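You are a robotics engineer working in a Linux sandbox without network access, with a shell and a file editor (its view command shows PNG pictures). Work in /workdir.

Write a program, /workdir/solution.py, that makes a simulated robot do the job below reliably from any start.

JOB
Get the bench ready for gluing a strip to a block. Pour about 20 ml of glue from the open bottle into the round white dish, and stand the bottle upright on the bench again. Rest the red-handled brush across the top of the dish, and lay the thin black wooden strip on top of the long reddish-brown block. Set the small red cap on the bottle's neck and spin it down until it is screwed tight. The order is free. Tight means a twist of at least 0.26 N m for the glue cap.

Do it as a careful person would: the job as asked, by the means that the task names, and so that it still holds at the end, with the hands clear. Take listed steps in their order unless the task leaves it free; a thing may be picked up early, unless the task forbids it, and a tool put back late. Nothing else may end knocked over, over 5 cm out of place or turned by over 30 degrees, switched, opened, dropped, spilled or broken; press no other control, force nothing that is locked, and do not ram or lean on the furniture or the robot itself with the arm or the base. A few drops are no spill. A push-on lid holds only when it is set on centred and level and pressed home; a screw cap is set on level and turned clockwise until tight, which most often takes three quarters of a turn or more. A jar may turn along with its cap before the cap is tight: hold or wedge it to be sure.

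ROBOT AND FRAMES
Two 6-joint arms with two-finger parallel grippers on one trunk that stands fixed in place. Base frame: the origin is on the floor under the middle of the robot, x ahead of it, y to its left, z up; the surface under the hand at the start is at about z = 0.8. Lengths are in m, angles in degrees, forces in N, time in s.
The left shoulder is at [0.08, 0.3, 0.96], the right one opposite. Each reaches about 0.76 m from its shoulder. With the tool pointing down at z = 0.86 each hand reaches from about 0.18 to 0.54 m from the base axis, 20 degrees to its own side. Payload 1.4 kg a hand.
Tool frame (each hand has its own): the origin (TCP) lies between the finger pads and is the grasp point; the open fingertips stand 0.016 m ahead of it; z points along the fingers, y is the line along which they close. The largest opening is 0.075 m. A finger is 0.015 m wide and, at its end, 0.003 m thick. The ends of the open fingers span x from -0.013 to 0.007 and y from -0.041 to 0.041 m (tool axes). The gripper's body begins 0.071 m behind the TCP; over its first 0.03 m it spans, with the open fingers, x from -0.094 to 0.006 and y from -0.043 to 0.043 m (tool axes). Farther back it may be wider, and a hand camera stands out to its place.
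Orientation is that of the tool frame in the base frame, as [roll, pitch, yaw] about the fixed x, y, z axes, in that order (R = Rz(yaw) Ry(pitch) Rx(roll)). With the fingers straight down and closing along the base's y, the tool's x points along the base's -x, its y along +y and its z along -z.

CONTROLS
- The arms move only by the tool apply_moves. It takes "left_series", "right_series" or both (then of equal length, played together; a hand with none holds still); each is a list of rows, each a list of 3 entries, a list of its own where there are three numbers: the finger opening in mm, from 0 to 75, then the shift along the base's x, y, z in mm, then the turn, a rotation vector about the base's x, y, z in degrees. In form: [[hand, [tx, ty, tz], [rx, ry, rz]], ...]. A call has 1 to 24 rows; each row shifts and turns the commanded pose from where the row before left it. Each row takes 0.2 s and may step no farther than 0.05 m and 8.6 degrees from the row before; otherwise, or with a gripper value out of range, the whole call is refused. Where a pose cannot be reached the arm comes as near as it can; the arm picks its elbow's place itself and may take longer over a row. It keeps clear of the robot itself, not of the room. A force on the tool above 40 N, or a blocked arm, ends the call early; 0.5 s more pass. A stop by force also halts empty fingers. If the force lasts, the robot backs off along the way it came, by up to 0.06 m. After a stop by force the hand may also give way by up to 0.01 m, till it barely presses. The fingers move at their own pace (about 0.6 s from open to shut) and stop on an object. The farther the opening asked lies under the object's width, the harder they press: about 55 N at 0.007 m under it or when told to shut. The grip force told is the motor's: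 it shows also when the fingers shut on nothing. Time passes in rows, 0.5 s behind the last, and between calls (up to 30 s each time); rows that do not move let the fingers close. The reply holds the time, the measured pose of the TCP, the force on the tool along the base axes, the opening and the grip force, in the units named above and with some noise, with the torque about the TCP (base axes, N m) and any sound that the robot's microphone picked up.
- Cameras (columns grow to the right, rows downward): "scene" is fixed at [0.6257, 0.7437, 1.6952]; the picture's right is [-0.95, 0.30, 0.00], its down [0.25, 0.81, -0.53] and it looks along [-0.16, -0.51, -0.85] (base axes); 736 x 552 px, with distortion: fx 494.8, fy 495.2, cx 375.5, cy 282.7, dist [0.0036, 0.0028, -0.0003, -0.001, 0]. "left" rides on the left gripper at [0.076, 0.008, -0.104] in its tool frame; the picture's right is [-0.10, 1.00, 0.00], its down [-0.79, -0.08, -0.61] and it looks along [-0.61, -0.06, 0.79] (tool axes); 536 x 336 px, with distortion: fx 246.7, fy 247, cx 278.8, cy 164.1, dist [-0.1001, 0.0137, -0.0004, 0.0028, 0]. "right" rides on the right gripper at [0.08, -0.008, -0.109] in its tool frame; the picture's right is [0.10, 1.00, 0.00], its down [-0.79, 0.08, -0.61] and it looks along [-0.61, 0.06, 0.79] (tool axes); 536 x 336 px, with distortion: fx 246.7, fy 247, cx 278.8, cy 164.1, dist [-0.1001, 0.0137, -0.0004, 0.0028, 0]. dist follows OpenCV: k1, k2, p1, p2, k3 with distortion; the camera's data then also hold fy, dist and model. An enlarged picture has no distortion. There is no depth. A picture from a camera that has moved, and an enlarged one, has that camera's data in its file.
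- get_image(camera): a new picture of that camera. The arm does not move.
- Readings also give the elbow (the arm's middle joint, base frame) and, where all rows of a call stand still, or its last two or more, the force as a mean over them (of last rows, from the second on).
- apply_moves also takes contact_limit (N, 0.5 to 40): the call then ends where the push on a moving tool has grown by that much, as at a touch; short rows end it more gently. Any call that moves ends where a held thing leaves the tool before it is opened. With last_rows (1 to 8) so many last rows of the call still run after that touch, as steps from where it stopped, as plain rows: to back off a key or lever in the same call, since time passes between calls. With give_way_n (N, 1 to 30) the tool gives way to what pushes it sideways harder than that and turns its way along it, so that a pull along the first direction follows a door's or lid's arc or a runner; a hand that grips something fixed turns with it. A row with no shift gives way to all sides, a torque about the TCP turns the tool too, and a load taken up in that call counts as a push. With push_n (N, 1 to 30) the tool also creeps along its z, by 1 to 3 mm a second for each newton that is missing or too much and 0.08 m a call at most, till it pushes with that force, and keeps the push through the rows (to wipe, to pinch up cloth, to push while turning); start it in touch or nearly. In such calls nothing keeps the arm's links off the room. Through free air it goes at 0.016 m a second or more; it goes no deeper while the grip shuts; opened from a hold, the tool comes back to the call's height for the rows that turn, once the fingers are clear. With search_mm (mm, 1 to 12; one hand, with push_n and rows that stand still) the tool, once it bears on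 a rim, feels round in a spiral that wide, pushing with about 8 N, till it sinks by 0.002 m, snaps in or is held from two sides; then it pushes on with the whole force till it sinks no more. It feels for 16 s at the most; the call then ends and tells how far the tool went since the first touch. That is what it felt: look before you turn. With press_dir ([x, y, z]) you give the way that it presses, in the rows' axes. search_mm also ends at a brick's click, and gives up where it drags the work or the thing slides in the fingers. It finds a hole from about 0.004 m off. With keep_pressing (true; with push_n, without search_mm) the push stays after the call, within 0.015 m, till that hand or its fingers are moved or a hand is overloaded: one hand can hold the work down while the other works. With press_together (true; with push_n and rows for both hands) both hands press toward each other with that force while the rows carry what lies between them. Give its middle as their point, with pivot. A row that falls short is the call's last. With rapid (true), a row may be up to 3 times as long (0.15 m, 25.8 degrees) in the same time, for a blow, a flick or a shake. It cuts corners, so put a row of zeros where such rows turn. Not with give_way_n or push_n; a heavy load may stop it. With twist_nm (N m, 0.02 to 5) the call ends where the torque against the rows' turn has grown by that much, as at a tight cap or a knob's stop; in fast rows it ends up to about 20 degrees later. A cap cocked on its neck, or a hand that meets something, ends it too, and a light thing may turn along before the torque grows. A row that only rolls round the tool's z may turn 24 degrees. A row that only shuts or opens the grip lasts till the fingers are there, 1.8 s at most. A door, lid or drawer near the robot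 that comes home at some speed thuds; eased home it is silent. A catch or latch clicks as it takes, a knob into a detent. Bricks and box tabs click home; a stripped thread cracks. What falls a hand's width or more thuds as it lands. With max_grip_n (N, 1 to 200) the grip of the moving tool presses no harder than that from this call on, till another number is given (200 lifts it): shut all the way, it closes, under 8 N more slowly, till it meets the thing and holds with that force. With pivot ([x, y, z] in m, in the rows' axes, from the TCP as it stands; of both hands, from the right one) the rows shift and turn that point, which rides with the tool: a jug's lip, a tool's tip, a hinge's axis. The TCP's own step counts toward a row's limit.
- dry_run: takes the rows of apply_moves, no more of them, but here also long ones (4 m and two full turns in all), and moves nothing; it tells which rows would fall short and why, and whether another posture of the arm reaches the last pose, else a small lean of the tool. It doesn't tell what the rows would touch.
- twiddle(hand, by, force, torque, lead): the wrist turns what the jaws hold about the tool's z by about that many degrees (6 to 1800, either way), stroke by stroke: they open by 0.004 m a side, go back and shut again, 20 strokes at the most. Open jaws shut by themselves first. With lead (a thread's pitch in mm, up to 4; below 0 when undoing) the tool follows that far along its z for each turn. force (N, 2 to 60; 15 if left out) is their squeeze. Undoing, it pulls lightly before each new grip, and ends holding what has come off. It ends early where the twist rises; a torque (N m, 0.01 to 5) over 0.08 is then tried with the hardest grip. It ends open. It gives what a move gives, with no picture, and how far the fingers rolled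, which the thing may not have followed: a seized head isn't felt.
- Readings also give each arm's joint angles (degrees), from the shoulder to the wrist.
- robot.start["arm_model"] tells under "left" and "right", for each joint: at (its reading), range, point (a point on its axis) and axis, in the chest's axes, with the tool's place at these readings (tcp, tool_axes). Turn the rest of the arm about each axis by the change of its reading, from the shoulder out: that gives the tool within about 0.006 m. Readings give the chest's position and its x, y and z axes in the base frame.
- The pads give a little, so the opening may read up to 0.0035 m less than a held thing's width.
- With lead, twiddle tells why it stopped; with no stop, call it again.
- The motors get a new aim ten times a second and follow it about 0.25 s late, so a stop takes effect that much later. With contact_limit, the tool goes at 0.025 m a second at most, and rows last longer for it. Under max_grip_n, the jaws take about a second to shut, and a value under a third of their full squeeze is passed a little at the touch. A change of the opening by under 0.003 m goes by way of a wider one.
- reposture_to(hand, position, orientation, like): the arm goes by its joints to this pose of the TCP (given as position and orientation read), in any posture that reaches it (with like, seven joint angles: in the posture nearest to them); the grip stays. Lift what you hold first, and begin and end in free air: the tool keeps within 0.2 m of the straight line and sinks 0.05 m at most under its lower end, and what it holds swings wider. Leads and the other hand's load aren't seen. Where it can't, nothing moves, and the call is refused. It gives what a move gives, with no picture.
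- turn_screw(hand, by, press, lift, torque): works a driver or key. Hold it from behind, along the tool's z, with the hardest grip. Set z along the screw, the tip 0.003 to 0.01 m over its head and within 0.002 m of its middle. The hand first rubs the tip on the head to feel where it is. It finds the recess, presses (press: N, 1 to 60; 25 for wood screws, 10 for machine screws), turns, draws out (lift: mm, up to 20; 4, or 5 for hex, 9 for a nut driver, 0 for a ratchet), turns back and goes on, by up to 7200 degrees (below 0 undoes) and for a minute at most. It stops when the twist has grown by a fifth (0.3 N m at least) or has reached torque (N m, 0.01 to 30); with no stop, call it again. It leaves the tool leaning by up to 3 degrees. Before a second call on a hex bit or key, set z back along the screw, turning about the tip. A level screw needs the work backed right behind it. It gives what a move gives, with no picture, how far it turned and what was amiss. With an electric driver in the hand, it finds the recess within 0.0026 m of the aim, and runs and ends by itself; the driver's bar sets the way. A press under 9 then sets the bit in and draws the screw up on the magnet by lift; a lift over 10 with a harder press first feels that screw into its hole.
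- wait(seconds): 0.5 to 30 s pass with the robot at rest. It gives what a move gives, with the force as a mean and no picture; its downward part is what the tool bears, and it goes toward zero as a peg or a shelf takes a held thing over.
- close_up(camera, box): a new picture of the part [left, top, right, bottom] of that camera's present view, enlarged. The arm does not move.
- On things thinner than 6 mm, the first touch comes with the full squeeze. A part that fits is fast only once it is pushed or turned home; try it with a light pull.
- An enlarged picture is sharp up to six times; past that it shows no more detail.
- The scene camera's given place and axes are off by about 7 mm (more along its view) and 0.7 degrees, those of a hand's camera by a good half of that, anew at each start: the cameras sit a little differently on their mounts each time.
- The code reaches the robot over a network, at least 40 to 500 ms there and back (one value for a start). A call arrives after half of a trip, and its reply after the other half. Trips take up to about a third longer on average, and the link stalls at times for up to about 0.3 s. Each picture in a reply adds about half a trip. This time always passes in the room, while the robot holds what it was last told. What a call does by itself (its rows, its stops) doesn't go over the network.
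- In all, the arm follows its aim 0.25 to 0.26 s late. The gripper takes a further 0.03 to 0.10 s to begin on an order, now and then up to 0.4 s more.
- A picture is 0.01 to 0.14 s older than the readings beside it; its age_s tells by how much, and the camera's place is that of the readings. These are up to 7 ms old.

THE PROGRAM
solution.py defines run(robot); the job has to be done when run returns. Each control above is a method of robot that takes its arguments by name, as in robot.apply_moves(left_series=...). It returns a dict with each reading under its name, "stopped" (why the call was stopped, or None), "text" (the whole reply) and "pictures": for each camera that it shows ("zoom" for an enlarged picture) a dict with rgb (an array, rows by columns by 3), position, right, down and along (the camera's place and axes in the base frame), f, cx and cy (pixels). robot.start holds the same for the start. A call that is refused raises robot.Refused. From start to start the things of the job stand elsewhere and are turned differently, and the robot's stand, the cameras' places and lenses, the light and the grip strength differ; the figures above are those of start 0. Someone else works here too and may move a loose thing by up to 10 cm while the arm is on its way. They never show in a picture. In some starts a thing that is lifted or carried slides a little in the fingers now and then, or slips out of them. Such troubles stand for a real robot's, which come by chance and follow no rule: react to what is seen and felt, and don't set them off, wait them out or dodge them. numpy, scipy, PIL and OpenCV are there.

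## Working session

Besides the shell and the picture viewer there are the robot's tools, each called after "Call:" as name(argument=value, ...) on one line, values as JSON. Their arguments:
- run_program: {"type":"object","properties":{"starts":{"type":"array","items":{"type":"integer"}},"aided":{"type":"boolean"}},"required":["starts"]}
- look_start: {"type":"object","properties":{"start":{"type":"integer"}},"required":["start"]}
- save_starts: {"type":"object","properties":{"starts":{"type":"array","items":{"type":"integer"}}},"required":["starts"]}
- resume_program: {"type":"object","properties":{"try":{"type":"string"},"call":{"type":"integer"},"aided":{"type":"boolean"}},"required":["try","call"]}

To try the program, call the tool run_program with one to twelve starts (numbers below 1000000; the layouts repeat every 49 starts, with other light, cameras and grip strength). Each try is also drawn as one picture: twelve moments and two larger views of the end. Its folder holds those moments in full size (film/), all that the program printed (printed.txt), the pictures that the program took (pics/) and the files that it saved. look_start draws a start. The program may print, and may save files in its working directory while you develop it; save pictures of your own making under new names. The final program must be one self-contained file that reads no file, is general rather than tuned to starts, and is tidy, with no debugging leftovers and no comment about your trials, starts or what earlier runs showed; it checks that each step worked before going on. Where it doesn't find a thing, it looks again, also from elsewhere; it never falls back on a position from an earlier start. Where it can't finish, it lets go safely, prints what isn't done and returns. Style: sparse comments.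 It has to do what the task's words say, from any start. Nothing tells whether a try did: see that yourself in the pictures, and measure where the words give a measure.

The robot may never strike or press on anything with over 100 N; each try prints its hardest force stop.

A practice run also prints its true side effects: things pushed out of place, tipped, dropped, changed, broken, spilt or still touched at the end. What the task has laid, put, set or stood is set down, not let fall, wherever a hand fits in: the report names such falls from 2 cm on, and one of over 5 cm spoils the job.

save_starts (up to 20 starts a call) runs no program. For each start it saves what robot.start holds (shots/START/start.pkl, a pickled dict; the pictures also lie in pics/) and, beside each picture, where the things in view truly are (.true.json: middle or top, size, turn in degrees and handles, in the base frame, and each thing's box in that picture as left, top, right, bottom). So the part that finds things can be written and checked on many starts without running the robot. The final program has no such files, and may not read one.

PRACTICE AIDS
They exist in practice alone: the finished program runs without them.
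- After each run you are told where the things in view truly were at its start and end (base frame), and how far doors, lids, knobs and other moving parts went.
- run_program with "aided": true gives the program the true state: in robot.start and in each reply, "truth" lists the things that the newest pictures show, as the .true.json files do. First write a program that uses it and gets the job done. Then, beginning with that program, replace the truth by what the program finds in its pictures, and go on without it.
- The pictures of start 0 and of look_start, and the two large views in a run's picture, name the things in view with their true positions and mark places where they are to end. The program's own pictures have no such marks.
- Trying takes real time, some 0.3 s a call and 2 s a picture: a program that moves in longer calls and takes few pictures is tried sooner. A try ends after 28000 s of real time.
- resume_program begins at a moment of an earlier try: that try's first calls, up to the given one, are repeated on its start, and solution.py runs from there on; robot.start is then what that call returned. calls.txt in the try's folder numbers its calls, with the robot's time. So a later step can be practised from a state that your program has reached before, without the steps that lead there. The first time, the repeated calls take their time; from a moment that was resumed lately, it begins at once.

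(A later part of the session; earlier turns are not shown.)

```bash
cd /workdir; cat src/e_rig.py src/f_eyes.py
```

```text
# ---------------------------------------------------------------- moving

PARK = np.array([15, -45, 118, 55, 0, 0]) * DEG
SURVEY = np.array([[6, 11, 105, 30, 20, -92], [2, 23, 77, 74, -2, -61], [-17, 19, 84, 60, -26, -17],
                   [-10, 25, 74, 61, 14, 29], [-18, 25, 75, 73, -14, 60]]) * DEG


def mirrored(hand, q):
    return q * np.array([SIDE[hand], 1, 1, 1, SIDE[hand], SIDE[hand]])


def joint_path(a, b):
    return np.linspace(a, b, int(abs(b - a).max() / (1.5 * DEG)) + 2)


def pace(hand, path, speed):
    """Postures one row apart, in runs short enough for one call that each ease in and out."""
    T = fk(hand, path)
    distance, angle = gap(T[:-1], T[1:])
    cost = np.max([distance / 0.034, angle / (6 * DEG), abs(np.diff(path, axis=0)).max(1) / (7 * DEG)], 0)
    at = np.r_[0, np.cumsum(cost / speed + 1e-9)]
    calls = int(at[-1] / 20) + 1
    count = int(np.ceil(at[-1] / calls + 0.7))
    share = np.cumsum([min(k + 1, count - k, 2) for k in range(count)], dtype=float)
    return [np.array([np.interp((k + share / share[-1]) * at[-1] / calls, at, joint) for joint in path.T]).T
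            for k in range(calls)]


class Arm:
    """One arm: its readings, what has been learnt about their errors, and what it holds."""

    def __init__(self, hand, start):
        self.hand = hand
        self.offset, self.base, self.drift = np.zeros(6), np.zeros(3), np.eye(4)
        self.sag, self.empty_sag = np.zeros(6), np.zeros(6)
        self.aim = read_pose(start, hand)
        self.mount = inv(self.aim) @ camera_pose(start["pictures"][hand])
        self.opening, self.held, self.hold, self.hold_bias = 0.075, None, None, None
        self.update(start)

    def update(self, reply):
        self.reading = read_joints(reply, self.hand)
        self.width = reply[self.hand + "_gripper_width"]
        self.moment = np.array(reply[self.hand + "_moment"])
        self.follow()

    def follow(self):
        if self.held:
            self.held.T = self.T @ self.hold

    @property
    def q(self):
        return self.reading + self.offset

    @property
    def T(self):
        return self.tool(self.q)

    def tool(self, q):
        return shifted(fk(self.hand, q), self.base) @ self.drift

    def posture(self, T):
        return ik(self.hand, shifted(T @ inv(self.drift), -self.base))

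    def line(self, A, B):
        distance, angle = gap(A, B)
        return self.posture(blend(A, B, np.linspace(0, 1, int(max(distance / 0.008, angle / (2 * DEG))) + 2)))

    def friction(self, q):
        reach = np.linalg.norm((links(self.hand, q)[3] - arm_base(self.hand))[:2])
        return np.array([0.15, np.interp(reach, [0.36, 0.52], [0.45, 0.8]), 0.33, 0.2, 0.26, 0.16]) * DEG

    def row(self, T):
        shift, twist = T[:3, 3] - self.aim[:3, 3], rotvec(T[:3, :3] @ self.aim[:3, :3].T)
        share = 1 / max(1, np.linalg.norm(shift) / 0.049, np.linalg.norm(twist) / (8.5 * DEG))
        self.aim = pose(spin(twist * share) @ self.aim[:3, :3], self.aim[:3, 3] + shift * share)
        return [self.opening * 1000, (shift * share * 1000).tolist(), (twist * share / DEG).tolist()]

    def rows(self, postures):
        """Rows through the postures; each joint is led a little to overcome its friction."""
        last, way, rows = self.q, np.zeros(6), []
        for q in postures:
            way, last = np.clip(way + (q - last) / (0.12 * DEG), -1, 1), q
            rows.append(self.row(fk(self.hand, q - self.offset + self.sag + self.friction(q) * way)))
        return rows

    def learn(self, wanted):
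        short = wanted - self.q
        self.sag = np.clip(self.sag + short - 0.5 * np.clip(short, -0.4 * DEG, 0.4 * DEG), -5 * DEG, 5 * DEG)

    def lose_aim(self):
        self.aim = fk(self.hand, self.reading + self.sag)

    def still(self, count):
        return [[self.opening * 1000, [0, 0, 0], [0, 0, 0]] for _ in range(count)]

    def spheres(self, q=None, opening=None):
        q = self.q if q is None else q
        hand = gripper_spheres(max(self.width, self.opening) if opening is None else opening, self.mount[:3, 3])
        centres, radii = link_spheres(self.hand, q)
        return np.concatenate([carry(self.tool(q), hand[:, :3]), centres + self.base], -2), np.r_[hand[:, 3], radii]


class Rig:
    """Both arms in the room: free space, routes and moves."""

    def __init__(self, robot):
        self.robot = robot
        self.arms = {hand: Arm(hand, robot.start) for hand in SIDE}
        self.things = make_things()
        self.low = self.high = None
        self.random = np.random.default_rng(0)

    def other(self, arm):
        return self.arms["left" if arm.hand == "right" else "right"]

    def call(self, name, **arguments):
        reply = getattr(self.robot, name)(**arguments)
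        for arm in self.arms.values():
            arm.update(reply)
        return reply

    def play(self, paths, speed=1.0, rest=0, touching=False):
        """Follow one path of postures for each arm."""
        runs = {arm: pace(arm.hand, path, speed) for arm, path in paths.items()}
        for k in range(max(map(len, runs.values()))):
            rows = {arm: arm.rows(run[k]) for arm, run in runs.items() if k < len(run)}
            count = min(max(map(len, rows.values())) + rest * all(k + 1 >= len(run) for run in runs.values()), 24)
            stopped = self.call("apply_moves", **{
                arm.hand + "_series": series + arm.still(count - len(series)) for arm, series in rows.items()})["stopped"]
            for arm in rows:
                if stopped:
                    arm.lose_aim()
                elif not touching:
                    arm.learn(runs[arm][k][-1])
            if stopped:
                raise Trouble(f"a move was stopped: {stopped}")

    def slide(self, arm, T, speed=0.6, rest=0, touching=False):
        path = arm.line(arm.T, T)
        if slack(path).min() < min(slack(arm.q), 0) - 2 * DEG:
            raise Trouble("a straight move leaves the arm's reach")
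        self.play({arm: path}, speed, rest, touching)

    def settle(self, arm, T, within=0.0015, tries=5):
        for _ in range(tries):
            distance, angle = gap(arm.T, T)
            if distance < within and angle < within * 10:
                break
            self.slide(arm, T, 0.5, rest=1)

    def fingers(self, arm, opening, **options):
        arm.opening = opening
        return self.call("apply_moves", **{arm.hand + "_series": arm.still(2)}, **options)

    def clearance(self, arm, q, opening=None, load=None, ignore=(), partner=True):
        """Room above the bench and room to everything else, for each posture.

        Fingertips and load are meant to come near the bench and count as 5 mm higher.
        """
        centres, radii = arm.spheres(q, opening)
        allowance = 0.005 * (np.arange(len(radii)) < 24)
        thing, hold = load or (arm.held, arm.hold)
        if thing:
            skin = thing.skin[::len(thing.skin) // 60 + 1]
            centres = np.concatenate([centres, carry(arm.tool(q) @ hold, skin)], 1)
            radii, allowance = np.r_[radii, np.zeros(len(skin))], np.r_[allowance, np.full(len(skin), 0.005)]
        x, y, z = np.moveaxis(centres, -1, 0)
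        walls = np.minimum(self.high[0] - x, np.maximum(y - self.low[1] + 0.04, z - 1.08) - 0.01)
        body = np.minimum(np.maximum(np.maximum(x - 0.16, abs(y) - 0.42), z - 0.9), np.hypot(x + 0.06, y) - 0.06)
        room = np.minimum(walls, np.where(radii > 0.044, 1, body)) - radii
        sizes = np.broadcast_to(radii, room.shape)
        low = np.nonzero(z - radii < BENCH + 0.17)
        points = centres[low]
        for other in self.things.values():
            if other.T is not None and other is not thing and other not in ignore:
                near = (abs(points - other.place) < other.size.max() + 0.06).all(1)
                where = low[0][near], low[1][near]
                room[where] = np.minimum(room[where], other.distance(points[near]) - sizes[where])
        if partner is not False:
            theirs, their_radii = self.other(arm).spheres(partner if np.ndim(partner) else None)
            near = np.nonzero(((centres > theirs.min(0) - 0.13) & (centres < theirs.max(0) + 0.13)).all(-1))
            if len(near[0]):
                apart = (cdist(centres[near], theirs) - their_radii).min(1)
                room[near] = np.minimum(room[near], apart - sizes[near] - 0.004)
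        return (z - radii + allowance).min(1) - BENCH, np.minimum(room.min(1), 0.05)

    def passable(self, arm, path, margin, ignore=()):
        if slack(path).min() < min(1.5 * DEG, slack(path[0]), slack(path[-1])) - 0.5 * DEG:
            return False
        T = arm.tool(path)
        if arm.held and arm.held.name == "bottle":
            tilt = lean(T @ arm.hold)
            if tilt.max() > max(tilt[0], tilt[-1], 25 * DEG) + 4 * DEG:
                return False
        distance, angle = gap(T[:-1], T[1:])
        run = np.r_[0, np.cumsum(distance + 0.05 * angle)]
        for room, need in zip(self.clearance(arm, path, ignore=ignore), (0.02, margin)):
            if (room < np.minimum(need, np.minimum(room[0] + 0.15 * run, room[-1] + 0.15 * (run[-1] - run))) - 0.002).any():
                return False
        return True

    def routes(self, arm, goal):
        """Paths to a posture, the short and low ones first."""
        start = arm.q
        A, B = arm.tool(start), arm.tool(goal)
        yield joint_path(start, goal)
        yield arm.line(A, B)
        for height, back in [(0.85, 0), (0.875, 0), (0.91, 0), (0.91, 0.05), (0.96, 0), (0.96, 0.06), (1.02, 0.04)]:
            ends = []
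            for T in (A, B):
                inward = unit((arm_base(arm.hand) - T[:3, 3]) * [1, 1, 0])
                ends.append(arm.line(T, shifted(T, UP * max(height - T[2, 3], 0) + back * inward)))
            yield np.vstack([ends[0], joint_path(ends[0][-1], ends[1][-1]), ends[1][::-1]])
            yield np.vstack([ends[0], arm.line(arm.tool(ends[0][-1]), arm.tool(ends[1][-1])), ends[1][::-1]])
        for k in range(200):
            vias = []
            for T in (A, B):
                R = rz(self.random.normal(0, 0.3)) @ T[:3, :3]
                vias.append(arm.posture(pose(R, T[:3, 3] + self.random.normal([-0.03, 0, 0.06], 0.03 + k / 4000))))
            if self.random.random() < 0.3:
                vias.insert(1, mirrored(arm.hand, SURVEY[2] + self.random.normal(0, 0.25, 6)))
            if slack(np.array(vias)).min() > 2 * DEG:
                stops = [start] + vias + [goal]
                yield np.vstack([joint_path(a, b) for a, b in zip(stops, stops[1:])])

    def travel(self, arm, goal, speed=1.0, rest=1, ignore=()):
        """Go to a pose or a posture by a free route."""
        goal = arm.posture(goal) if goal.shape == (4, 4) else goal
        for margin in (0.022, 0.008):
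            for path in self.routes(arm, goal):
                if self.passable(arm, path, margin, ignore):
                    return self.play({arm: path}, speed if margin > 0.01 else min(speed, 0.5), rest)
        raise Trouble(f"no free route for the {arm.hand} arm")

    def park(self, arm):
        goal = mirrored(arm.hand, PARK)
        if abs(arm.q - goal).max() > 8 * DEG:
            self.travel(arm, goal, rest=0)
            arm.drift = np.eye(4)


# ---------------------------------------------------------------- seeing

FINGER_ENDS = np.array([TIP * [1, side, 1] + [0, side * 0.0375, 0] for side in (-1, 1)])


class Eyes:
    """The cameras: their calibration, and keeping track of where the things are."""

    def __init__(self, rig):
        self.rig, self.map = rig, BenchMap()
        picture = rig.robot.start["pictures"]["scene"]
        self.overview = View(picture, camera_pose(picture))
        self.scene_error, self.calibrated = np.eye(4), False
        self.axes = {}

    def mask(self, view, own=None):
        """Hide what the arms cover."""
        hidden = np.zeros(view.shape, np.uint8)
        pad = 0.004 if self.calibrated else 0.03
        for arm in self.rig.arms.values():
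            parts = gripper_parts(arm.width)
            if arm is own:
                tool = view.T @ inv(arm.mount)
                hidden |= grow(fill(view.shape, [view.project(carry(tool, part)) for part in parts]), 1.5 * view.f[0] / 250)
                continue
            parts = [part for part in (carry(arm.T, part) for part in parts) if view.depth(part).min() > 0.02]
            hidden |= grow(fill(view.shape, [view.project(part) for part in parts]),
                           min(pad * view.scale(arm.T[:3, 3]), 0.03 * view.f[0]))
            for centre, radius in zip(*arm.spheres()):
                uv = view.project(centre)
                if radius and view.depth(centre) > 0.05 and abs(uv).max() < 3000:
                    cv2.circle(hidden, tuple(int(x) for x in uv), int((radius + pad) * view.scale(centre)), 1, -1)
        view.hidden = hidden > 0
        return view

    def scene(self, box=None):
        """A picture from the fixed camera, or an enlarged part of it."""
        if box is None:
            picture = self.rig.robot.get_image(camera="scene")["pictures"]["scene"]
        else:
            picture = self.rig.robot.close_up(camera="scene", box=[int(x) for x in box])["pictures"]["zoom"]
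        return self.mask(View(picture, self.scene_error @ camera_pose(picture), self.overview.cork))

    def look(self, arm):
        """A picture from the hand; the cork in it tells where the hand really is."""
        picture = self.rig.robot.get_image(camera=arm.hand)["pictures"][arm.hand]
        view = self.mask(View(picture, arm.T @ arm.mount), arm)
        self.axes[arm.hand] = camera_pose(picture)[:3, :3]
        if self.calibrated:
            clear = self.screened(view)
            if self.map.locate(clear, 8) or self.map.locate(clear, 24):
                drift = arm.drift @ inv(arm.T) @ clear.T @ inv(arm.mount)
                distance, angle = gap(drift, np.eye(4))
                if distance < 0.012 and angle < 3 * DEG:
                    arm.drift, view.T, view.located = drift, clear.T, True
                    arm.follow()
                    self.map.add(clear, 0.3)
        return view

    def zoom(self, arm, view, points):
        """An enlarged picture around some points from the hand that took the view."""
        picture = self.rig.robot.close_up(camera=arm.hand, box=view.frame(points))["pictures"]["zoom"]
        T = arm.T @ arm.mount @ pose(self.axes[arm.hand].T @ camera_pose(picture)[:3, :3])
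        return self.mask(View(picture, T, view.cork), arm)

    def around(self, thing, reach=130):
        """An enlarged picture of a thing's surroundings from the fixed camera."""
        return self.scene(self.overview.frame(thing.place + box([-reach, reach], [-reach, reach], [0, 60])))

    def tiles(self):
        """Enlarged pictures from the fixed camera that together cover the arms' workplace."""
        x, y = mesh(np.linspace(0.25, 0.78, 24), np.linspace(-0.52, 0.6, 48))
        uv = self.overview.project(np.c_[x, y, np.full(len(x), BENCH)])
        uv = uv[self.overview.inside(uv)]
        size = np.array(self.overview.shape[::-1])
        step = size / np.clip(1150 / self.overview.scale(np.array([0.5, 0, BENCH])), 2, 3.6)
        views = []
        while len(uv) > 15:
            corners = np.clip(uv[::3, None] - step * [[0, 0], [0, 1], [1, 0], [1, 1]], 0, size - step).reshape(-1, 2)
            covered = (abs(uv - (corners + step / 2)[:, None]) <= step / 2 + 0.1).all(-1)
            best = np.argmax(covered @ (1 + np.linalg.norm(uv - uv.mean(0), axis=1) ** 3))
            views.append(self.scene(np.r_[corners[best], corners[best] + step]))
            uv = uv[~covered[best]]
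        return views

    def calibrate(self, shots):
        """Fit the fixed camera's error, the arms' errors and the hand cameras' mounts to the cork seen."""
        arms, scene, start = list(self.rig.arms.values()), self.overview.T, self.rig.robot.start
        mounts, tips = [arm.mount for arm in arms], []
        for arm in arms:
            lens = View(start["pictures"][arm.hand], arm.mount)
            found = find_fingertips([view for owner, _, view, _ in shots if owner is arm], lens.project(FINGER_ENDS))
            tips.append(None if found is None else lens.rays(found)[:, :2])
        per_arm = np.r_[np.array([0.5, 0.35, 0.5, 2, 2, 2.5]) * DEG, 0.003, 0.003, 0.007, [0.5 * DEG] * 3, [0.002] * 3]
        spread = np.r_[0.007, 0.007, 0.014, [0.6 * DEG] * 3, per_arm, per_arm, [0.13 * DEG] * 6 * len(shots)]
        homes = [read_joints(start, arm.hand) for arm in arms]

        def errors_of(x, k):
            """Joint offsets, the shift that leaves the first reading nearly true, and the camera's mount."""
            own, hand = x[6 + 15 * k:][:15], arms[k].hand
            return own[:6], own[12:] + (fk(hand, homes[k]) - fk(hand, homes[k] + own[:6]))[:3, 3], mounts[k] @ nudge(own[6:12])

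        def cameras(x):
            known = [errors_of(x, k) for k in range(2)]
            for (arm, reading, _, _), play in zip(shots, x[36:].reshape(-1, 6)):
                offset, base, mount = known[arms.index(arm)]
                yield shifted(fk(arm.hand, reading + offset + play), base) @ mount

        def misfit(x):
            errors, fixed = [np.zeros(1)], scene @ nudge(x[:6])
            for T, (_, _, _, found) in zip(cameras(x), shots):
                if found:
                    rays, points = (a[::len(a) // 25 + 1] for a in found)
                    there = on_plane(fixed, (points - scene[:3, 3]) @ scene[:3, :3])
                    errors.append((on_plane(T, rays) - there)[:, :2].ravel() / 0.0003)
            for k, seen in enumerate(tips):
                if seen is not None:
                    local = carry(inv(errors_of(x, k)[2]), FINGER_ENDS)
                    errors.append((local[:, :2] / local[:, 2:] - seen).ravel() / 0.0015)
            return np.concatenate(errors)

        x = solve(misfit, spread)
        self.overview.T = scene @ nudge(x[:6])
        self.scene_error, self.calibrated = self.overview.T @ inv(scene), True
        for T, (_, _, view, _) in zip(cameras(x), shots):
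            view.T = T
        for k, arm in enumerate(arms):
            arm.offset, arm.base, arm.mount = errors_of(x, k)

    def survey(self):
        """Map the bench, learn the errors of the cameras and the arms, and find the things."""
        rig, arms = self.rig, list(self.rig.arms.values())
        lifts = {arm: arm.line(arm.T, shifted(arm.T, 0.1 * UP)) for arm in arms}
        rig.play({arm: np.vstack([lift, joint_path(lift[-1], mirrored(arm.hand, PARK))]) for arm, lift in lifts.items()})
        tiles = self.tiles()
        for view in tiles:
            self.map.add(view, 2.0)
        shots = []
        for q in SURVEY:
            rig.play({arm: joint_path(arm.q, mirrored(arm.hand, q)) for arm in arms}, rest=2)
            for arm in arms:
                view = self.look(arm)
                shots.append((arm, arm.reading, view, self.map.locate(view, 60)))
        self.calibrate(shots)
        self.map = BenchMap()
        for view in tiles:
            view.T = self.scene_error @ view.T
            self.map.add(view, 2.0)
        for pair in zip(shots[::2], shots[1::2]):
            for arm, reading, _, _ in pair:
                arm.reading = reading
            for arm, _, view, _ in pair:
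                self.mask(view, arm)
        views = sorted((view for _, _, view, _ in shots), key=lambda view: not view.located)
        for view in views:
            if not view.located:
                self.map.locate(view, 8)
            self.map.add(view, 0.45)
        self.outline_bench(tiles + views)
        for thing in rig.things.values():
            self.seek(thing, tiles + views)
        return tiles + views

    def outline_bench(self, views):
        """The corners of the stretch of cork that the views show."""
        x, y = np.arange(0.1, 1.05, 0.005), np.arange(-0.85, 0.95, 0.005)
        points = np.stack([*np.meshgrid(x, y, indexing="ij"), np.full((len(x), len(y)), BENCH)], -1)
        cork, seen = np.zeros(points.shape[:2]), np.zeros(points.shape[:2])
        for view in views:
            uv, away = view.project(points), unit(points - view.T[:3, 3])
            weight = view.shows(uv) * (away @ view.T[:3, 2] > 0.5) * away[..., 2] ** 2
            cork, seen = cork + weight * sample(view.colour("cork"), uv), seen + weight
        vote = np.where(seen > 0.05, np.where(cork > 0.5 * seen, 1.0, -1.0), 0)
        spans = [np.s_[40:120], np.s_[110:250]]
        for axis in (0, 1, 0, 1):
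            total = np.r_[0, np.cumsum(np.moveaxis(vote, axis, 0)[:, spans[1 - axis]].sum(1) - 0.5)]
            gain = np.triu(total[None] - total[:, None])
            spans[axis] = slice(*np.unravel_index(np.argmax(gain), gain.shape))
        self.rig.low = np.array([x[spans[0].start], y[spans[1].start]])
        self.rig.high = np.array([x[spans[0].stop - 1], y[spans[1].stop - 1]])

    def screened(self, view, thing=None):
        """The view without the things that could cover this one or be mistaken for it."""
        covers, larger = [np.zeros(view.shape, bool)], True
        for other in self.rig.things.values():
            larger &= other is not thing
            if other.T is not None and not other.lost and other is not thing and (thing is None or other is not thing.support):
                if larger or other.place[2] > BENCH + 0.01:
                    covers.append(other.silhouette(view))
        return view.without(grow(np.any(covers, 0), 2))

    def ground(self, view, support=None):
        """Where the view shows what may lie around a thing: cork, its support, or the drop at the front."""
        height, width = view.shape
        v, u = mesh(np.arange(0, height, 4) + 1.5, np.arange(0, width, 4) + 1.5)
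        beyond = on_plane(view.T, view.rays(np.c_[u, v]))[:, 0] < self.rig.low[0] + 0.012
        beyond = cv2.resize(0.85 * beyond.reshape(-(-height // 4), -1).astype(np.float32), (width, height))
        return np.max([view.colour("cork"), beyond] + ([view.colour(support.parts[0][0])] if support else []), 0)

    def seek(self, thing, views, within=None):
        """Find a thing lying on the bench or on its support, in all the views that show that place."""
        low, high = self.rig.low + (-0.004 if thing.name == "strip" else 0.015), self.rig.high - [0.025, 0]
        if within and thing.T is not None:
            low, high = np.maximum(low, thing.place[:2] - within), np.minimum(high, thing.place[:2] + within)
        z = BENCH + (thing.support.size[2] if thing.support else 0)
        views = [self.screened(view, thing) for view in views]
        grounds = [self.ground(view, thing.support) for view in views]
        hits = [hit for view, ground in zip(views, grounds) if (hit := thing.find(view, low, high, z, ground))]
        tried, best = [], (0.38 if thing.name == "felt" else 0.45, None)
        for T, merit in sorted(hits, key=lambda hit: -hit[1]):
            if len(tried) < 4 and all(gap(T, other)[0] > 0.008 for other in tried):
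                tried.append(T)
                showing = [k for k, view in enumerate(views) if thing.score(view, T[None])[1][0] > 0.45]
                if len(showing) > 1:
                    T, edged = thing.fit_flat([views[k] for k in showing], T, (0.004, 0.002, 0.001))
                    fit = np.mean([thing.score(views[k], T[None], grounds[k])[0] for k in showing])
                    merit = edged * np.sqrt(fit) * len(showing) ** 0.15
                if merit > best[0] and (T[:2, 3] > low - 0.004).all() and (T[:2, 3] < high + 0.01).all():
                    best = merit, T
        if best[1] is not None:
            thing.T, thing.lost = best[1], False
        return best[1] is not None

    def confirm(self, thing, views):
        """Refit a thing where it is thought to be: its pose and how outline, colours and cover agree, or None."""
        views = [self.screened(view, thing) for view in views if 0.03 < view.depth(thing.place) < view.f[0] / 400]
        views = [view for view in views if thing.score(view, thing.T[None])[1][0] > 0.4]
        if not views:
            return None
        T, edged = thing.fit_flat(views, thing.T, spread=0.005)
        return T, edged, *np.mean([(thing.score(view, T[None])[0][0], thing.bare(view, T)) for view in views], 0)

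    def review(self, views, focus=None):
        """Check the things in sight and look for those that have left their place; True if the focus is seen."""
        seen, held = False, [arm.held for arm in self.rig.arms.values()]
        for thing in self.rig.things.values():
            if thing.T is None or thing in held:
                continue
            steep = [view for view in views if thing is focus or unit(view.T[:3, 3] - thing.place)[2] > 0.4]
            found = self.confirm(thing, steep)
            if found is None:
                continue
            T, edged, fit, bare = found
            thing.lost = bare > (0.5 if thing.name == "felt" else 0.2) or edged + fit < 0.6
            if thing.lost:
                self.seek(thing, views + [self.around(thing)], 0.16)
            elif edged > 0.45 and (thing is focus or edged > 0.6 and gap(thing.T, T)[0] > 0.008):
                thing.T = T
            seen |= thing is focus and not thing.lost
        return seen

    def vantages(self, point, distance, steepness):
        """Arms and postures whose camera faces a point, the most comfortable first."""
        options = []
        for arm in self.rig.arms.values():
            azimuth, down, roll = mesh(np.arange(0, 360, 15) * DEG, np.array(steepness) * DEG, np.arange(-120, 121, 20) * DEG)
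            R = pointing(azimuth, np.pi / 2 - down) @ rz(roll + np.pi / 2) @ rx(-8 * DEG)
            along = pointing(azimuth, np.pi / 2 - down)[:, :, 2]
            q = arm.posture(pose(R, point - distance * along) @ inv(arm.mount))
            q = q[slack(q) > 5 * DEG]
            if len(q) and not arm.held:
                floor, room = self.rig.clearance(arm, q)
                merit = np.minimum(slack(q), 25 * DEG) + 4 * np.minimum(floor, 0.14) + 10 * room - 0.1 * abs(q - arm.q).max(1)
                options += [(merit[k], arm, q[k]) for k in np.nonzero((floor > 0.04) & (room > 0.02))[0]]
        return [option[1:] for option in sorted(options, key=lambda option: -option[0])]

    def hunt(self, thing):
        """Look for a thing from the fixed camera, then from above its last place, then from everywhere."""
        rig = self.rig
        for arm in rig.arms.values():
            rig.park(arm)
        views = self.tiles()
        self.review(views)
        if self.seek(thing, views, 0.25):
            return
        stops = self.vantages(thing.place, 0.3, (50, 65, 80))[:1] if thing.T is not None else []
        for arm, q in stops + [(arm, mirrored(arm.hand, q)) for arm in rig.arms.values() for q in SURVEY]:
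            rig.park(rig.other(arm))
            rig.travel(arm, q, rest=2)
            views = [self.look(arm)]
            self.review(views)
            if self.seek(thing, views + [self.scene()]):
                return
        raise Trouble(f"the {thing.name} is not to be seen")

    def in_hand(self, arm, view, guess):
        """Where the held thing appears in the tool's frame, and how well its outline was seen."""
        thing, T = arm.held, arm.T

        def fit(start, reaches):
            fitted, edged = thing.refine([view], lambda x: T @ nudge(x) @ start,
                                         np.array([0.005, 0.001, 0.005, 0.02, 0.15, 0.02]), reaches)
            return inv(T) @ fitted, edged

        best = fit(guess, (0.0015, 0.001))
        if best[1] < 0.8:
            moved = max((fit(inv(T) @ shifted(T @ guess, -slid * UP), (0.006, 0.003, 0.002, 0.001)) for slid in (0, 0.008, 0.016)),
                        key=lambda found: found[1])
            best = moved if moved[1] > best[1] + 0.12 else best
        return best
```

```bash
cd /workdir; cat src/g_hands.py src/h_job.py
```

```text
# ---------------------------------------------------------------- handling

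# Width where it is held, opening on the way there, squeeze, and the tool's tilts.
HANDLING = {
    "bottle": (0.053, 0.075, 40, (-55, -35, -10, 15, 35, 50, 62)),
    "cap": (0.029, 0.055, 30, (0, -30, -15, 15, 30, 42, 50)),
    "brush": (0.024, 0.05, 40, (0, -30, -15, 15, 30, 42, 50)),
    "strip": (0.02, 0.044, 30, (0, -30, -15, 15, 30, 42, 50)),
}
RELAY = 0.7


def grips(thing):
    """Poses of the tool in the thing's frame, one for each tilt."""
    tilt = np.array(HANDLING[thing.name][3]) * DEG
    R = pointing(0, tilt)
    if thing.name == "bottle":
        x, z = 0.002 * np.sign(tilt), np.interp(tilt / DEG, [-55, -35, 35, 62], [0.057, 0.062, 0.062, 0.064])
    elif thing.name == "cap":
        x, z = -0.003 * np.sin(tilt), np.where(tilt == 0, 0.023, 0.02)
    else:
        lowest = (R @ np.array([[0.007, -0.008], [0, 0], [0.016, 0.016]]))[:, 2].min(1)
        x, z = -0.012 * np.sin(tilt), (0.001 if thing.name == "strip" else 0.002) - lowest
    tools = pose(R, np.c_[x, 0 * x, z])
    if thing.name == "brush":
        tools = standing(np.array([0.006, 0.006]), 0, np.array([0, np.pi]), 0)[:, None] @ tools
    return tools.reshape(-1, 4, 4)


def turns(thing, step=15):
    """Turns about the upright axis that leave a thing the same."""
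    return pose(rz(np.arange(0, 2 * np.pi - 0.01, thing.symmetry or step * DEG)))


def drawn_back(T, distance):
    return T @ pose(p=(0, 0, -distance))


class Hands:
    """Taking things up and setting them down, by way of other places on the bench where the reach demands it."""

    def __init__(self, rig, eyes):
        self.rig, self.eyes, self.arms = rig, eyes, list(rig.arms.values())
        self.whim = 0.0

    def risk(self, arm, tools, thing, support=None, partner=None, opening=None):
        """A cost for each tool pose at which the thing is taken or left; infinite where that cannot be."""
        shape, tools = tools.shape[:-2], tools.reshape(-1, 4, 4)
        partner = mirrored(self.rig.other(arm).hand, PARK) if partner is None else partner
        q, back, up = (arm.posture(T) for T in (tools, drawn_back(tools, 0.035), shifted(tools, 0.02 * UP)))
        spare = np.min([slack(q), slack(back) + 2 * DEG, slack(up) + 2 * DEG], 0)
        cost, reachable = np.full(len(q), np.inf), np.nonzero(spare > 2 * DEG)[0]
        for k in np.array_split(reachable, len(reachable) // 300 + 1) if len(reachable) else []:
            floor, room = np.min([self.rig.clearance(arm, postures[k], opening or HANDLING[thing.name][1], (None, None),
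                                                     (thing, support), partner) for postures in (q, back)], 0)
            strain = ramp(spare[k], 16 * DEG, 2 * DEG) ** 2 + 1.5 * ramp(room, 0.025, 0.003) ** 2
            cost[k] = np.where((floor > 0.003) & (room > 0.003), strain + 0.1 * (1 + tools[k, 2, 2]), np.inf)
        return (cost + self.whim * self.rig.random.random(len(cost))).reshape(shape)

    def room(self, thing, poses, support=None):
        """How far the thing would be from the other things at each pose."""
        skin = carry(poses, thing.skin[::len(thing.skin) // 60 + 1])
        return np.min([other.distance(skin.reshape(-1, 3)).reshape(len(poses), -1).min(1)
                       for other in self.rig.things.values() if other.T is not None and other not in (thing, support)], 0)

    def spots(self, thing):
        """Free places on the bench within both arms' workplace."""
        low, high, step = self.rig.low + 0.045, self.rig.high - 0.07, 0.035 if thing.round else 0.05
        poses = standing(*mesh(np.arange(max(low[0], 0.27), min(high[0], 0.62), step), np.arange(max(low[1], -0.32), 0.37, step),
                               [0] if thing.round else np.arange(0, thing.symmetry - 0.01, 30 * DEG)))
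        on_bench = carry(poses, thing.skin)[..., 0].min(1) > self.rig.low[0] + 0.005
        return poses[on_bench & (self.room(thing, poses) > 0.025)]

    def plan(self, thing, finish, partner=None):
        """The best first grip, given what it costs to finish with each arm and tilt.

        Returns the arm, the grip, and the places with their costs at which to leave the thing for
        another grip (None if this grip can finish). The partner's posture holds for the last grip.
        """
        def table(poses, step, posture=None):
            tools = poses[:, None, None] @ turns(thing, step)[:, None] @ grips(thing)
            return np.array([self.risk(arm, tools, thing, partner=posture) for arm in self.arms])

        def choice(costs):
            a, k, t = np.unravel_index(np.argmin(costs), costs.shape)
            return self.arms[a], turns(thing, 5)[k] @ grips(thing)[t]

        direct = table(thing.T[None], 5, partner)[:, 0] + finish[:, None]
        if direct.min() < RELAY + 0.1:
            return *choice(direct), None
        spots = self.spots(thing)
        spots = spots[np.linalg.norm(spots[:, :3, 3] - thing.place, axis=1) > (0.03 if thing.round else 0)]
        costs = table(spots, 15).min(2) + 0.3 * np.linalg.norm(spots[:, :3, 3] - thing.place, axis=1)[:, None]
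        last = costs if partner is None else table(spots, 15, partner).min(2)
        lying = (last + finish[:, None]).min((0, 2))
        onward = (costs + lying[:, None]).min(1) + RELAY
        lying = np.minimum(lying, (costs + onward[:, None]).min((0, 2)))
        onward = (costs + lying[:, None]).min(1) + RELAY
        indirect = table(thing.T[None], 5)[:, 0] + onward[:, None]
        if min(direct.min(), indirect.min()) == np.inf:
            if onward.min() < np.inf and not thing.round:
                return None, None, None
            raise Trouble(f"no way to take the {thing.name} where it is needed")
        if direct.min() <= indirect.min():
            return *choice(direct), None
        return *choice(indirect), (spots, lying + 0.3 * np.linalg.norm(spots[:, :3, 3] - thing.place, axis=1))

    def stage(self, thing, finish, partner=None):
        """Shift the thing until one grip can finish with it; returns that arm and grip."""
        for _ in range(6):
            if thing.T is None or thing.lost:
                self.eyes.hunt(thing)
            arm, grip, relay = self.plan(thing, finish, partner)
            if arm is None:
                self.rake(thing)
                continue
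            if relay is None:
                return arm, grip
            self.rig.park(self.rig.other(arm))
            if self.grasp(arm, thing, grip):
                self.lift(arm)
                self.put(arm, lambda: relay)
                self.release(arm)
        raise Trouble(f"the {thing.name} could not be brought within reach")

    def fetch(self, thing, finish):
        """Take the thing up in a grip that can finish; returns the arm."""
        for _ in range(4):
            arm, grip = self.stage(thing, finish)
            self.rig.park(self.rig.other(arm))
            if self.grasp(arm, thing, grip):
                self.lift(arm)
                return arm
        raise Trouble(f"the {thing.name} does not stay where it is seen")

    def rake(self, thing):
        """Slide a flat thing that no grip reaches to a better place with the shut fingers."""
        rig, planned, options = self.rig, thing.T, []
        along, push = mesh(np.array([-0.38, -0.2, 0, 0.2, 0.38]) * thing.size[0], [-0.08, -0.05, -0.03, 0.03, 0.05, 0.08])
        gyration = thing.size[0] ** 2 / 12
        moved = np.linspace(0.25, 1, 4)[:, None] * push * gyration / (gyration + along ** 2)
        passed = thing.T @ standing(0, moved, moved * along / gyration, 0)
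        free = (self.room(thing, passed.reshape(-1, 4, 4)).reshape(4, -1) > 0.006).all(0)
        free &= (passed[-1, :, :2, 3] > rig.low + 0.04).all(1)
        tools = passed[-1, :, None, None] @ turns(thing)[:, None] @ grips(thing)
        after = np.min([self.risk(arm, tools, thing).min((1, 2)) for arm in self.arms], 0)
        azimuth, tilt, roll = mesh(np.arange(0, 360, 15) * DEG, np.array([0, 25, 40, 48, 55]) * DEG, np.arange(-60, 61, 30) * DEG)
        R = pointing(azimuth, tilt) @ rz(roll)
        tips = R @ box([-7, 7], [-4, 4], [16]).T
        shut = pose(R, 0.002 * UP - tips[np.arange(len(R)), :, np.argmin(tips[:, 2], 1)])
        behind = -np.sign(push) * (thing.size[1] / 2 + thing.size[2] + 0.004)
        starts, ends = (shifted(shut, carry(thing.T, np.c_[along, y, 0 * y])[:, None])
                        for y in (behind, push - np.sign(push) * thing.size[1] / 2))
        for arm in self.arms:
            distance = np.linalg.norm(passed[-1, :, :3, 3] - arm_base(arm.hand), axis=1)
            costs = self.risk(arm, starts, None, opening=0.002) + self.risk(arm, ends, thing, opening=0.002) + 0.2 * abs(roll)
            costs += np.where(free, np.minimum(after, 30 * distance) + 3 * abs(push), np.inf)[:, None]
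            k = np.unravel_index(np.argmin(costs), costs.shape)
            options.append((costs[k], arm, starts[k], ends[k], passed[-1, k[0]]))
        cost, arm, start, end, result = min(options, key=lambda option: option[0])
        if cost == np.inf:
            raise Trouble(f"the {thing.name} is out of reach")
        rig.park(rig.other(arm))
        rig.fingers(arm, 0.002)
        rig.travel(arm, self.clear_of(arm, start, UP, 0.04), rest=2)
        if self.eyes.review([self.eyes.look(arm)], thing) and gap(planned, thing.T)[0] < 0.01:
            rig.slide(arm, start, 0.25, rest=1)
            rig.settle(arm, start, tries=2)
            rig.slide(arm, end, 0.2, touching=True)
            thing.T, thing.lost = result, True
            rig.slide(arm, self.clear_of(arm, arm.T, UP, 0.07), 0.4, rest=2)
            self.eyes.seek(thing, [self.eyes.look(arm), self.eyes.around(thing)], 0.12)

    def clear_of(self, arm, T, way, distance):
        """A reachable pose about that far from T and roughly that way, with the same axes."""
        inward = unit((arm_base(arm.hand) - T[:3, 3]) * [1, 1, 0])
        ways = unit(np.array([way, way + 0.4 * inward, way + UP, way + inward, way - 0.4 * inward, way + 2 * inward]))
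        poses = shifted(T, (np.array([1, 0.75, 0.5, 0.3])[:, None, None] * distance * ways).reshape(-1, 3))
        q = arm.posture(poses)
        room = self.rig.clearance(arm, q)[1]
        good = (slack(q) > 2 * DEG) & (room > min(0.012, room.max() - 0.001))
        return poses[np.argmax(good)]

    def grasp(self, arm, thing, grip):
        """Close the fingers on the thing; False if it turns out to be elsewhere."""
        rig, eyes, planned = self.rig, self.eyes, thing.T
        width, opening, squeeze, _ = HANDLING[thing.name]
        rig.fingers(arm, opening)
        T = thing.T @ grip
        rig.travel(arm, self.clear_of(arm, T, unit(UP - T[:3, 2]), 0.1), rest=2)
        for back in (0.06 if thing.name == "bottle" else 0.035, 0.02, 0):
            if not eyes.review([eyes.look(arm)], thing):
                thing.lost = True
            moved, turned = gap(planned, thing.T)
            if thing.lost or moved > 0.012 or turned > 8 * DEG:
                rig.slide(arm, self.clear_of(arm, arm.T, -arm.T[:3, 2], 0.04))
                return False
            T = drawn_back(thing.T @ grip, back)
            if back > 0.03:
                rig.travel(arm, self.clear_of(arm, thing.T @ grip, -T[:3, 2], back), 0.6, rest=2)
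            else:
                rig.slide(arm, T, 0.35, rest=2 if back else 1)
        rig.settle(arm, T, 0.0012, 3)
        rig.fingers(arm, 0, max_grip_n=squeeze)
        if not width - 0.006 < arm.width < width + 0.003:
            thing.lost = True
            self.release(arm, opening)
            raise Trouble(f"the fingers did not close on the {thing.name}")
        view = eyes.look(arm)
        thing.T = shifted(thing.T, arm.T[:3, 1] * [1, 1, 0] * -carry(inv(arm.T) @ thing.T, grip[:3, 3])[0, 1])
        eyes.review([view], thing)
        arm.held, arm.hold, arm.empty_sag, thing.support = thing, inv(arm.T) @ thing.T, arm.sag, None
        arm.hold_bias = inv(arm.hold) @ eyes.in_hand(arm, view, arm.hold)[0]
        return True

    def examine(self, arm, focus=None):
        """Check the grip and the things around; True if the focus is in sight."""
        view = self.eyes.look(arm)
        if arm.width < HANDLING[arm.held.name][0] - 0.007:
            raise Trouble(f"the {arm.held.name} has slipped out")
        seen, edged = self.eyes.in_hand(arm, view, arm.hold @ arm.hold_bias)
        if edged > 0.45:
            arm.hold = seen @ inv(arm.hold_bias)
            arm.follow()
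        return self.eyes.review([view], focus)

    def lift(self, arm):
        T = self.clear_of(arm, arm.T, UP, 0.03)
        self.rig.slide(arm, T, 0.25, rest=1)
        self.rig.settle(arm, T, 0.005, 2)
        self.examine(arm)

    def put(self, arm, goals, support=None):
        """Set the held thing down at the best of goals(), which gives poses and their costs; keeps the grip."""
        rig, thing = self.rig, arm.held
        for _ in range(4):
            poses, costs = goals()
            poses, costs = poses[np.argsort(costs)[:400]], np.sort(costs)[:400]
            costs = costs + np.where(self.room(thing, poses, support) > 0.008, 0, np.inf)
            poses = poses[:, None] @ turns(thing, 10)
            costs = costs[:, None] + self.risk(arm, poses @ inv(arm.hold), thing, support)
            costs += 0.05 * gap(poses, thing.T)[1]
            if costs.min() == np.inf:
                raise Trouble(f"no place within reach for the {thing.name}")
            goal = poses[np.unravel_index(np.argmin(costs), costs.shape)]
            before = support and support.T
            rig.travel(arm, self.clear_of(arm, goal @ inv(arm.hold), UP, 0.025), 0.45 if thing.name == "bottle" else 0.7, rest=2)
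            if not self.examine(arm, support) and support:
                self.eyes.review([self.eyes.around(support)], support)
            if support and support.lost:
                raise Trouble(f"the {support.name} is gone")
            if support:
                if gap(before, support.T)[0] > 0.015 or gap(before, support.T)[1] > 10 * DEG:
                    continue
                goal = support.T @ inv(before) @ goal
            if self.room(thing, goal[None], support)[0] > 0.004 and slack(arm.posture(goal @ inv(arm.hold))) > 0:
                self.lower(arm, goal @ inv(arm.hold))
                thing.support = support
                return
        raise Trouble(f"the {thing.name} could not be set down")

    def lower(self, arm, T):
        """Come down to a pose, and on until the load rests."""
        above = shifted(T, 0.006 * UP)
        self.rig.slide(arm, above, 0.25, rest=1)
        self.rig.settle(arm, above, 0.002, 2)
        for depth in (0.003, 0.006, 0.01, 0.014):
            height = arm.T[2, 3]
            self.rig.slide(arm, shifted(T, -depth * UP), 0.12, rest=1, touching=True)
            if arm.T[2, 3] > T[2, 3] - depth + 0.0025 or height - arm.T[2, 3] < 0.0008:
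                break

    def release(self, arm, opening=None):
        """Open the fingers and draw back."""
        thing, T = arm.held, arm.T
        if thing:
            arm.sag, opening = arm.empty_sag, HANDLING[thing.name][1]
            self.rig.slide(arm, shifted(T, (0.002 if thing.support else -0.0005) * UP), 0.3, touching=True)
            thing.T = standing(*thing.place[:2], heading(thing.T), BENCH + (thing.support.size[2] if thing.support else 0))
        arm.held = None
        self.rig.fingers(arm, opening)
        self.rig.slide(arm, self.clear_of(arm, T, -T[:3, 2], 0.06 if opening > 0.07 else 0.045), 0.35, rest=2)
        self.eyes.review([self.eyes.look(arm)], thing)

    def lay(self, thing, support, goals):
        """Move a thing onto a support, to one of goals()."""
        if support and (support.T is None or support.lost):
            self.eyes.hunt(support)
        poses, costs = goals()
        costs = costs + np.where(self.room(thing, poses, support) > 0.008, 0, np.inf)
        tools = poses[:, None, None] @ turns(thing)[:, None] @ grips(thing)
        finish = np.array([(self.risk(arm, tools, thing, support).min(1) + costs[:, None]).min(0) for arm in self.arms])
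        arm = self.fetch(thing, finish)
        self.put(arm, goals, support)
        self.release(arm)
# ---------------------------------------------------------------- the job

STROKE = 64 * DEG


class Job:
    def __init__(self, rig, eyes):
        self.rig, self.eyes, self.hands = rig, eyes, Hands(rig, eyes)
        self.bottle, self.dish, self.block, self.brush, self.cap, self.strip, _ = rig.things.values()

    def strip_goals(self):
        along, angle, pitch = mesh([0, -0.02, 0.02, -0.04, 0.04], np.arange(-90, 90, 9) * DEG, np.array([0, -10, 10]) * DEG)
        poses = self.block.T @ standing(along, 0, angle, self.block.size[2] + 0.044 * abs(pitch)) @ pose(ry(pitch))
        return poses, 6 * abs(along) + 1.5 * abs(angle) + 1.5 * (abs(angle) > 20 * DEG) + 8 * abs(pitch)

    def brush_goals(self):
        angle, along, pitch = mesh(np.arange(0, 360, 8) * DEG, [0, -0.008, 0.008], np.array([0, -11, 11]) * DEG)
        poses = self.dish.T @ standing(0 * angle, 0, angle, 0.033 + 0.035 * abs(pitch)) @ pose(ry(pitch))
        poses = poses @ standing(along, 0, 0, 0)
        return poses, ramp(self.hands.room(self.brush, poses, self.dish), 0.03, 0.008) + 40 * abs(along) + 8 * abs(pitch)

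    def lay_strip(self):
        self.hands.lay(self.strip, self.block, self.strip_goals)

    def rest_brush(self):
        self.hands.lay(self.brush, self.dish, self.brush_goals)

    def on_neck(self, bottles, azimuth, height):
        """The tool holding the cap with its lower edge at that height, turned from facing the holding hand."""
        return bottles @ pose(rz(np.pi + azimuth), height * UP) @ grips(self.cap)[0]

    def stations(self, spots):
        """What it costs to cap the bottle at each spot, and the holding arm and its grip for the best."""
        bottles, options = spots[:, None] @ turns(self.bottle), []
        for holder in self.hands.arms:
            capper = self.rig.other(holder)
            turning = self.hands.risk(capper, self.on_neck(bottles, 0, 0.105), self.bottle, partner=False, opening=0.045)
            costs = self.hands.risk(holder, bottles @ grips(self.bottle)[0], self.bottle, partner=False)
            costs += np.max([np.roll(turning, k, 1) for k in (-2, 0, 2)], 0)
            options += [(costs[k], k, holder, capper) for k in zip(*np.nonzero(costs < np.inf))]
        costs, best = np.full(len(spots), np.inf), None
        for cost, (k, turned), holder, capper in sorted(options, key=lambda option: option[0])[:300]:
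            if cost < costs[k]:
                grip = turns(self.bottle)[turned] @ grips(self.bottle)[0]
                q = capper.posture(self.on_neck(bottles[k, turned], np.array([-STROKE, 0, STROKE]) / 2, 0.093))
                room = self.rig.clearance(capper, q, 0.045, (None, None), [self.bottle], holder.posture(spots[k] @ grip))[1].min()
                if room > 0 and cost + ramp(room, 0.008, 0) < costs[k]:
                    costs[k] = cost + ramp(room, 0.008, 0)
                    best = (holder, grip) if costs[k] == costs.min() else best
        return costs, best

    def station_goals(self):
        spots = self.hands.spots(self.bottle)
        cramped = ramp(self.hands.room(self.bottle, spots), 0.06, 0.02) + ramp(self.dish.distance(spots[:, :3, 3]), 0.11, 0.05)
        return spots, self.stations(spots)[0] + 0.5 * cramped + np.linalg.norm(spots[:, :3, 3] - self.bottle.place, axis=1)

    def steady_bottle(self):
        """Stand the bottle where both hands can work at it, and hold it there; returns the two arms."""
        rig, hands, bottle, cap = self.rig, self.hands, self.bottle, self.cap
        for _ in range(5):
            if bottle.T is None or bottle.lost:
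                self.eyes.hunt(bottle)
            cost, best = self.stations(bottle.T[None])
            if cost[0] > 1.2:
                goals = self.station_goals()
                if goals[1].min() < cost[0] - 0.3:
                    hands.lay(bottle, None, lambda: goals)
                    continue
            if best is None:
                break
            holder, grip = best
            capper, planned = rig.other(holder), bottle.T
            hands.stage(cap, self.from_above(capper), holder.posture(bottle.T @ grip))
            rig.park(capper)
            if not bottle.lost and gap(planned, bottle.T)[0] < 0.012 and hands.grasp(holder, bottle, grip):
                return holder, capper
        raise Trouble("no place where both hands reach the bottle")

    def from_above(self, capper):
        finish = np.full((2, len(grips(self.cap))), np.inf)
        finish[self.hands.arms.index(capper), 0] = 0
        return finish

    def take_cap(self, holder, capper):
        for _ in range(3):
            arm, grip, relay = self.hands.plan(self.cap, self.from_above(capper), holder.q)
            if relay is not None or self.cap.lost:
                break
            if self.hands.grasp(capper, self.cap, grip):
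                return self.hands.lift(capper)
        raise Trouble("the cap is not where the free hand can take it")
```

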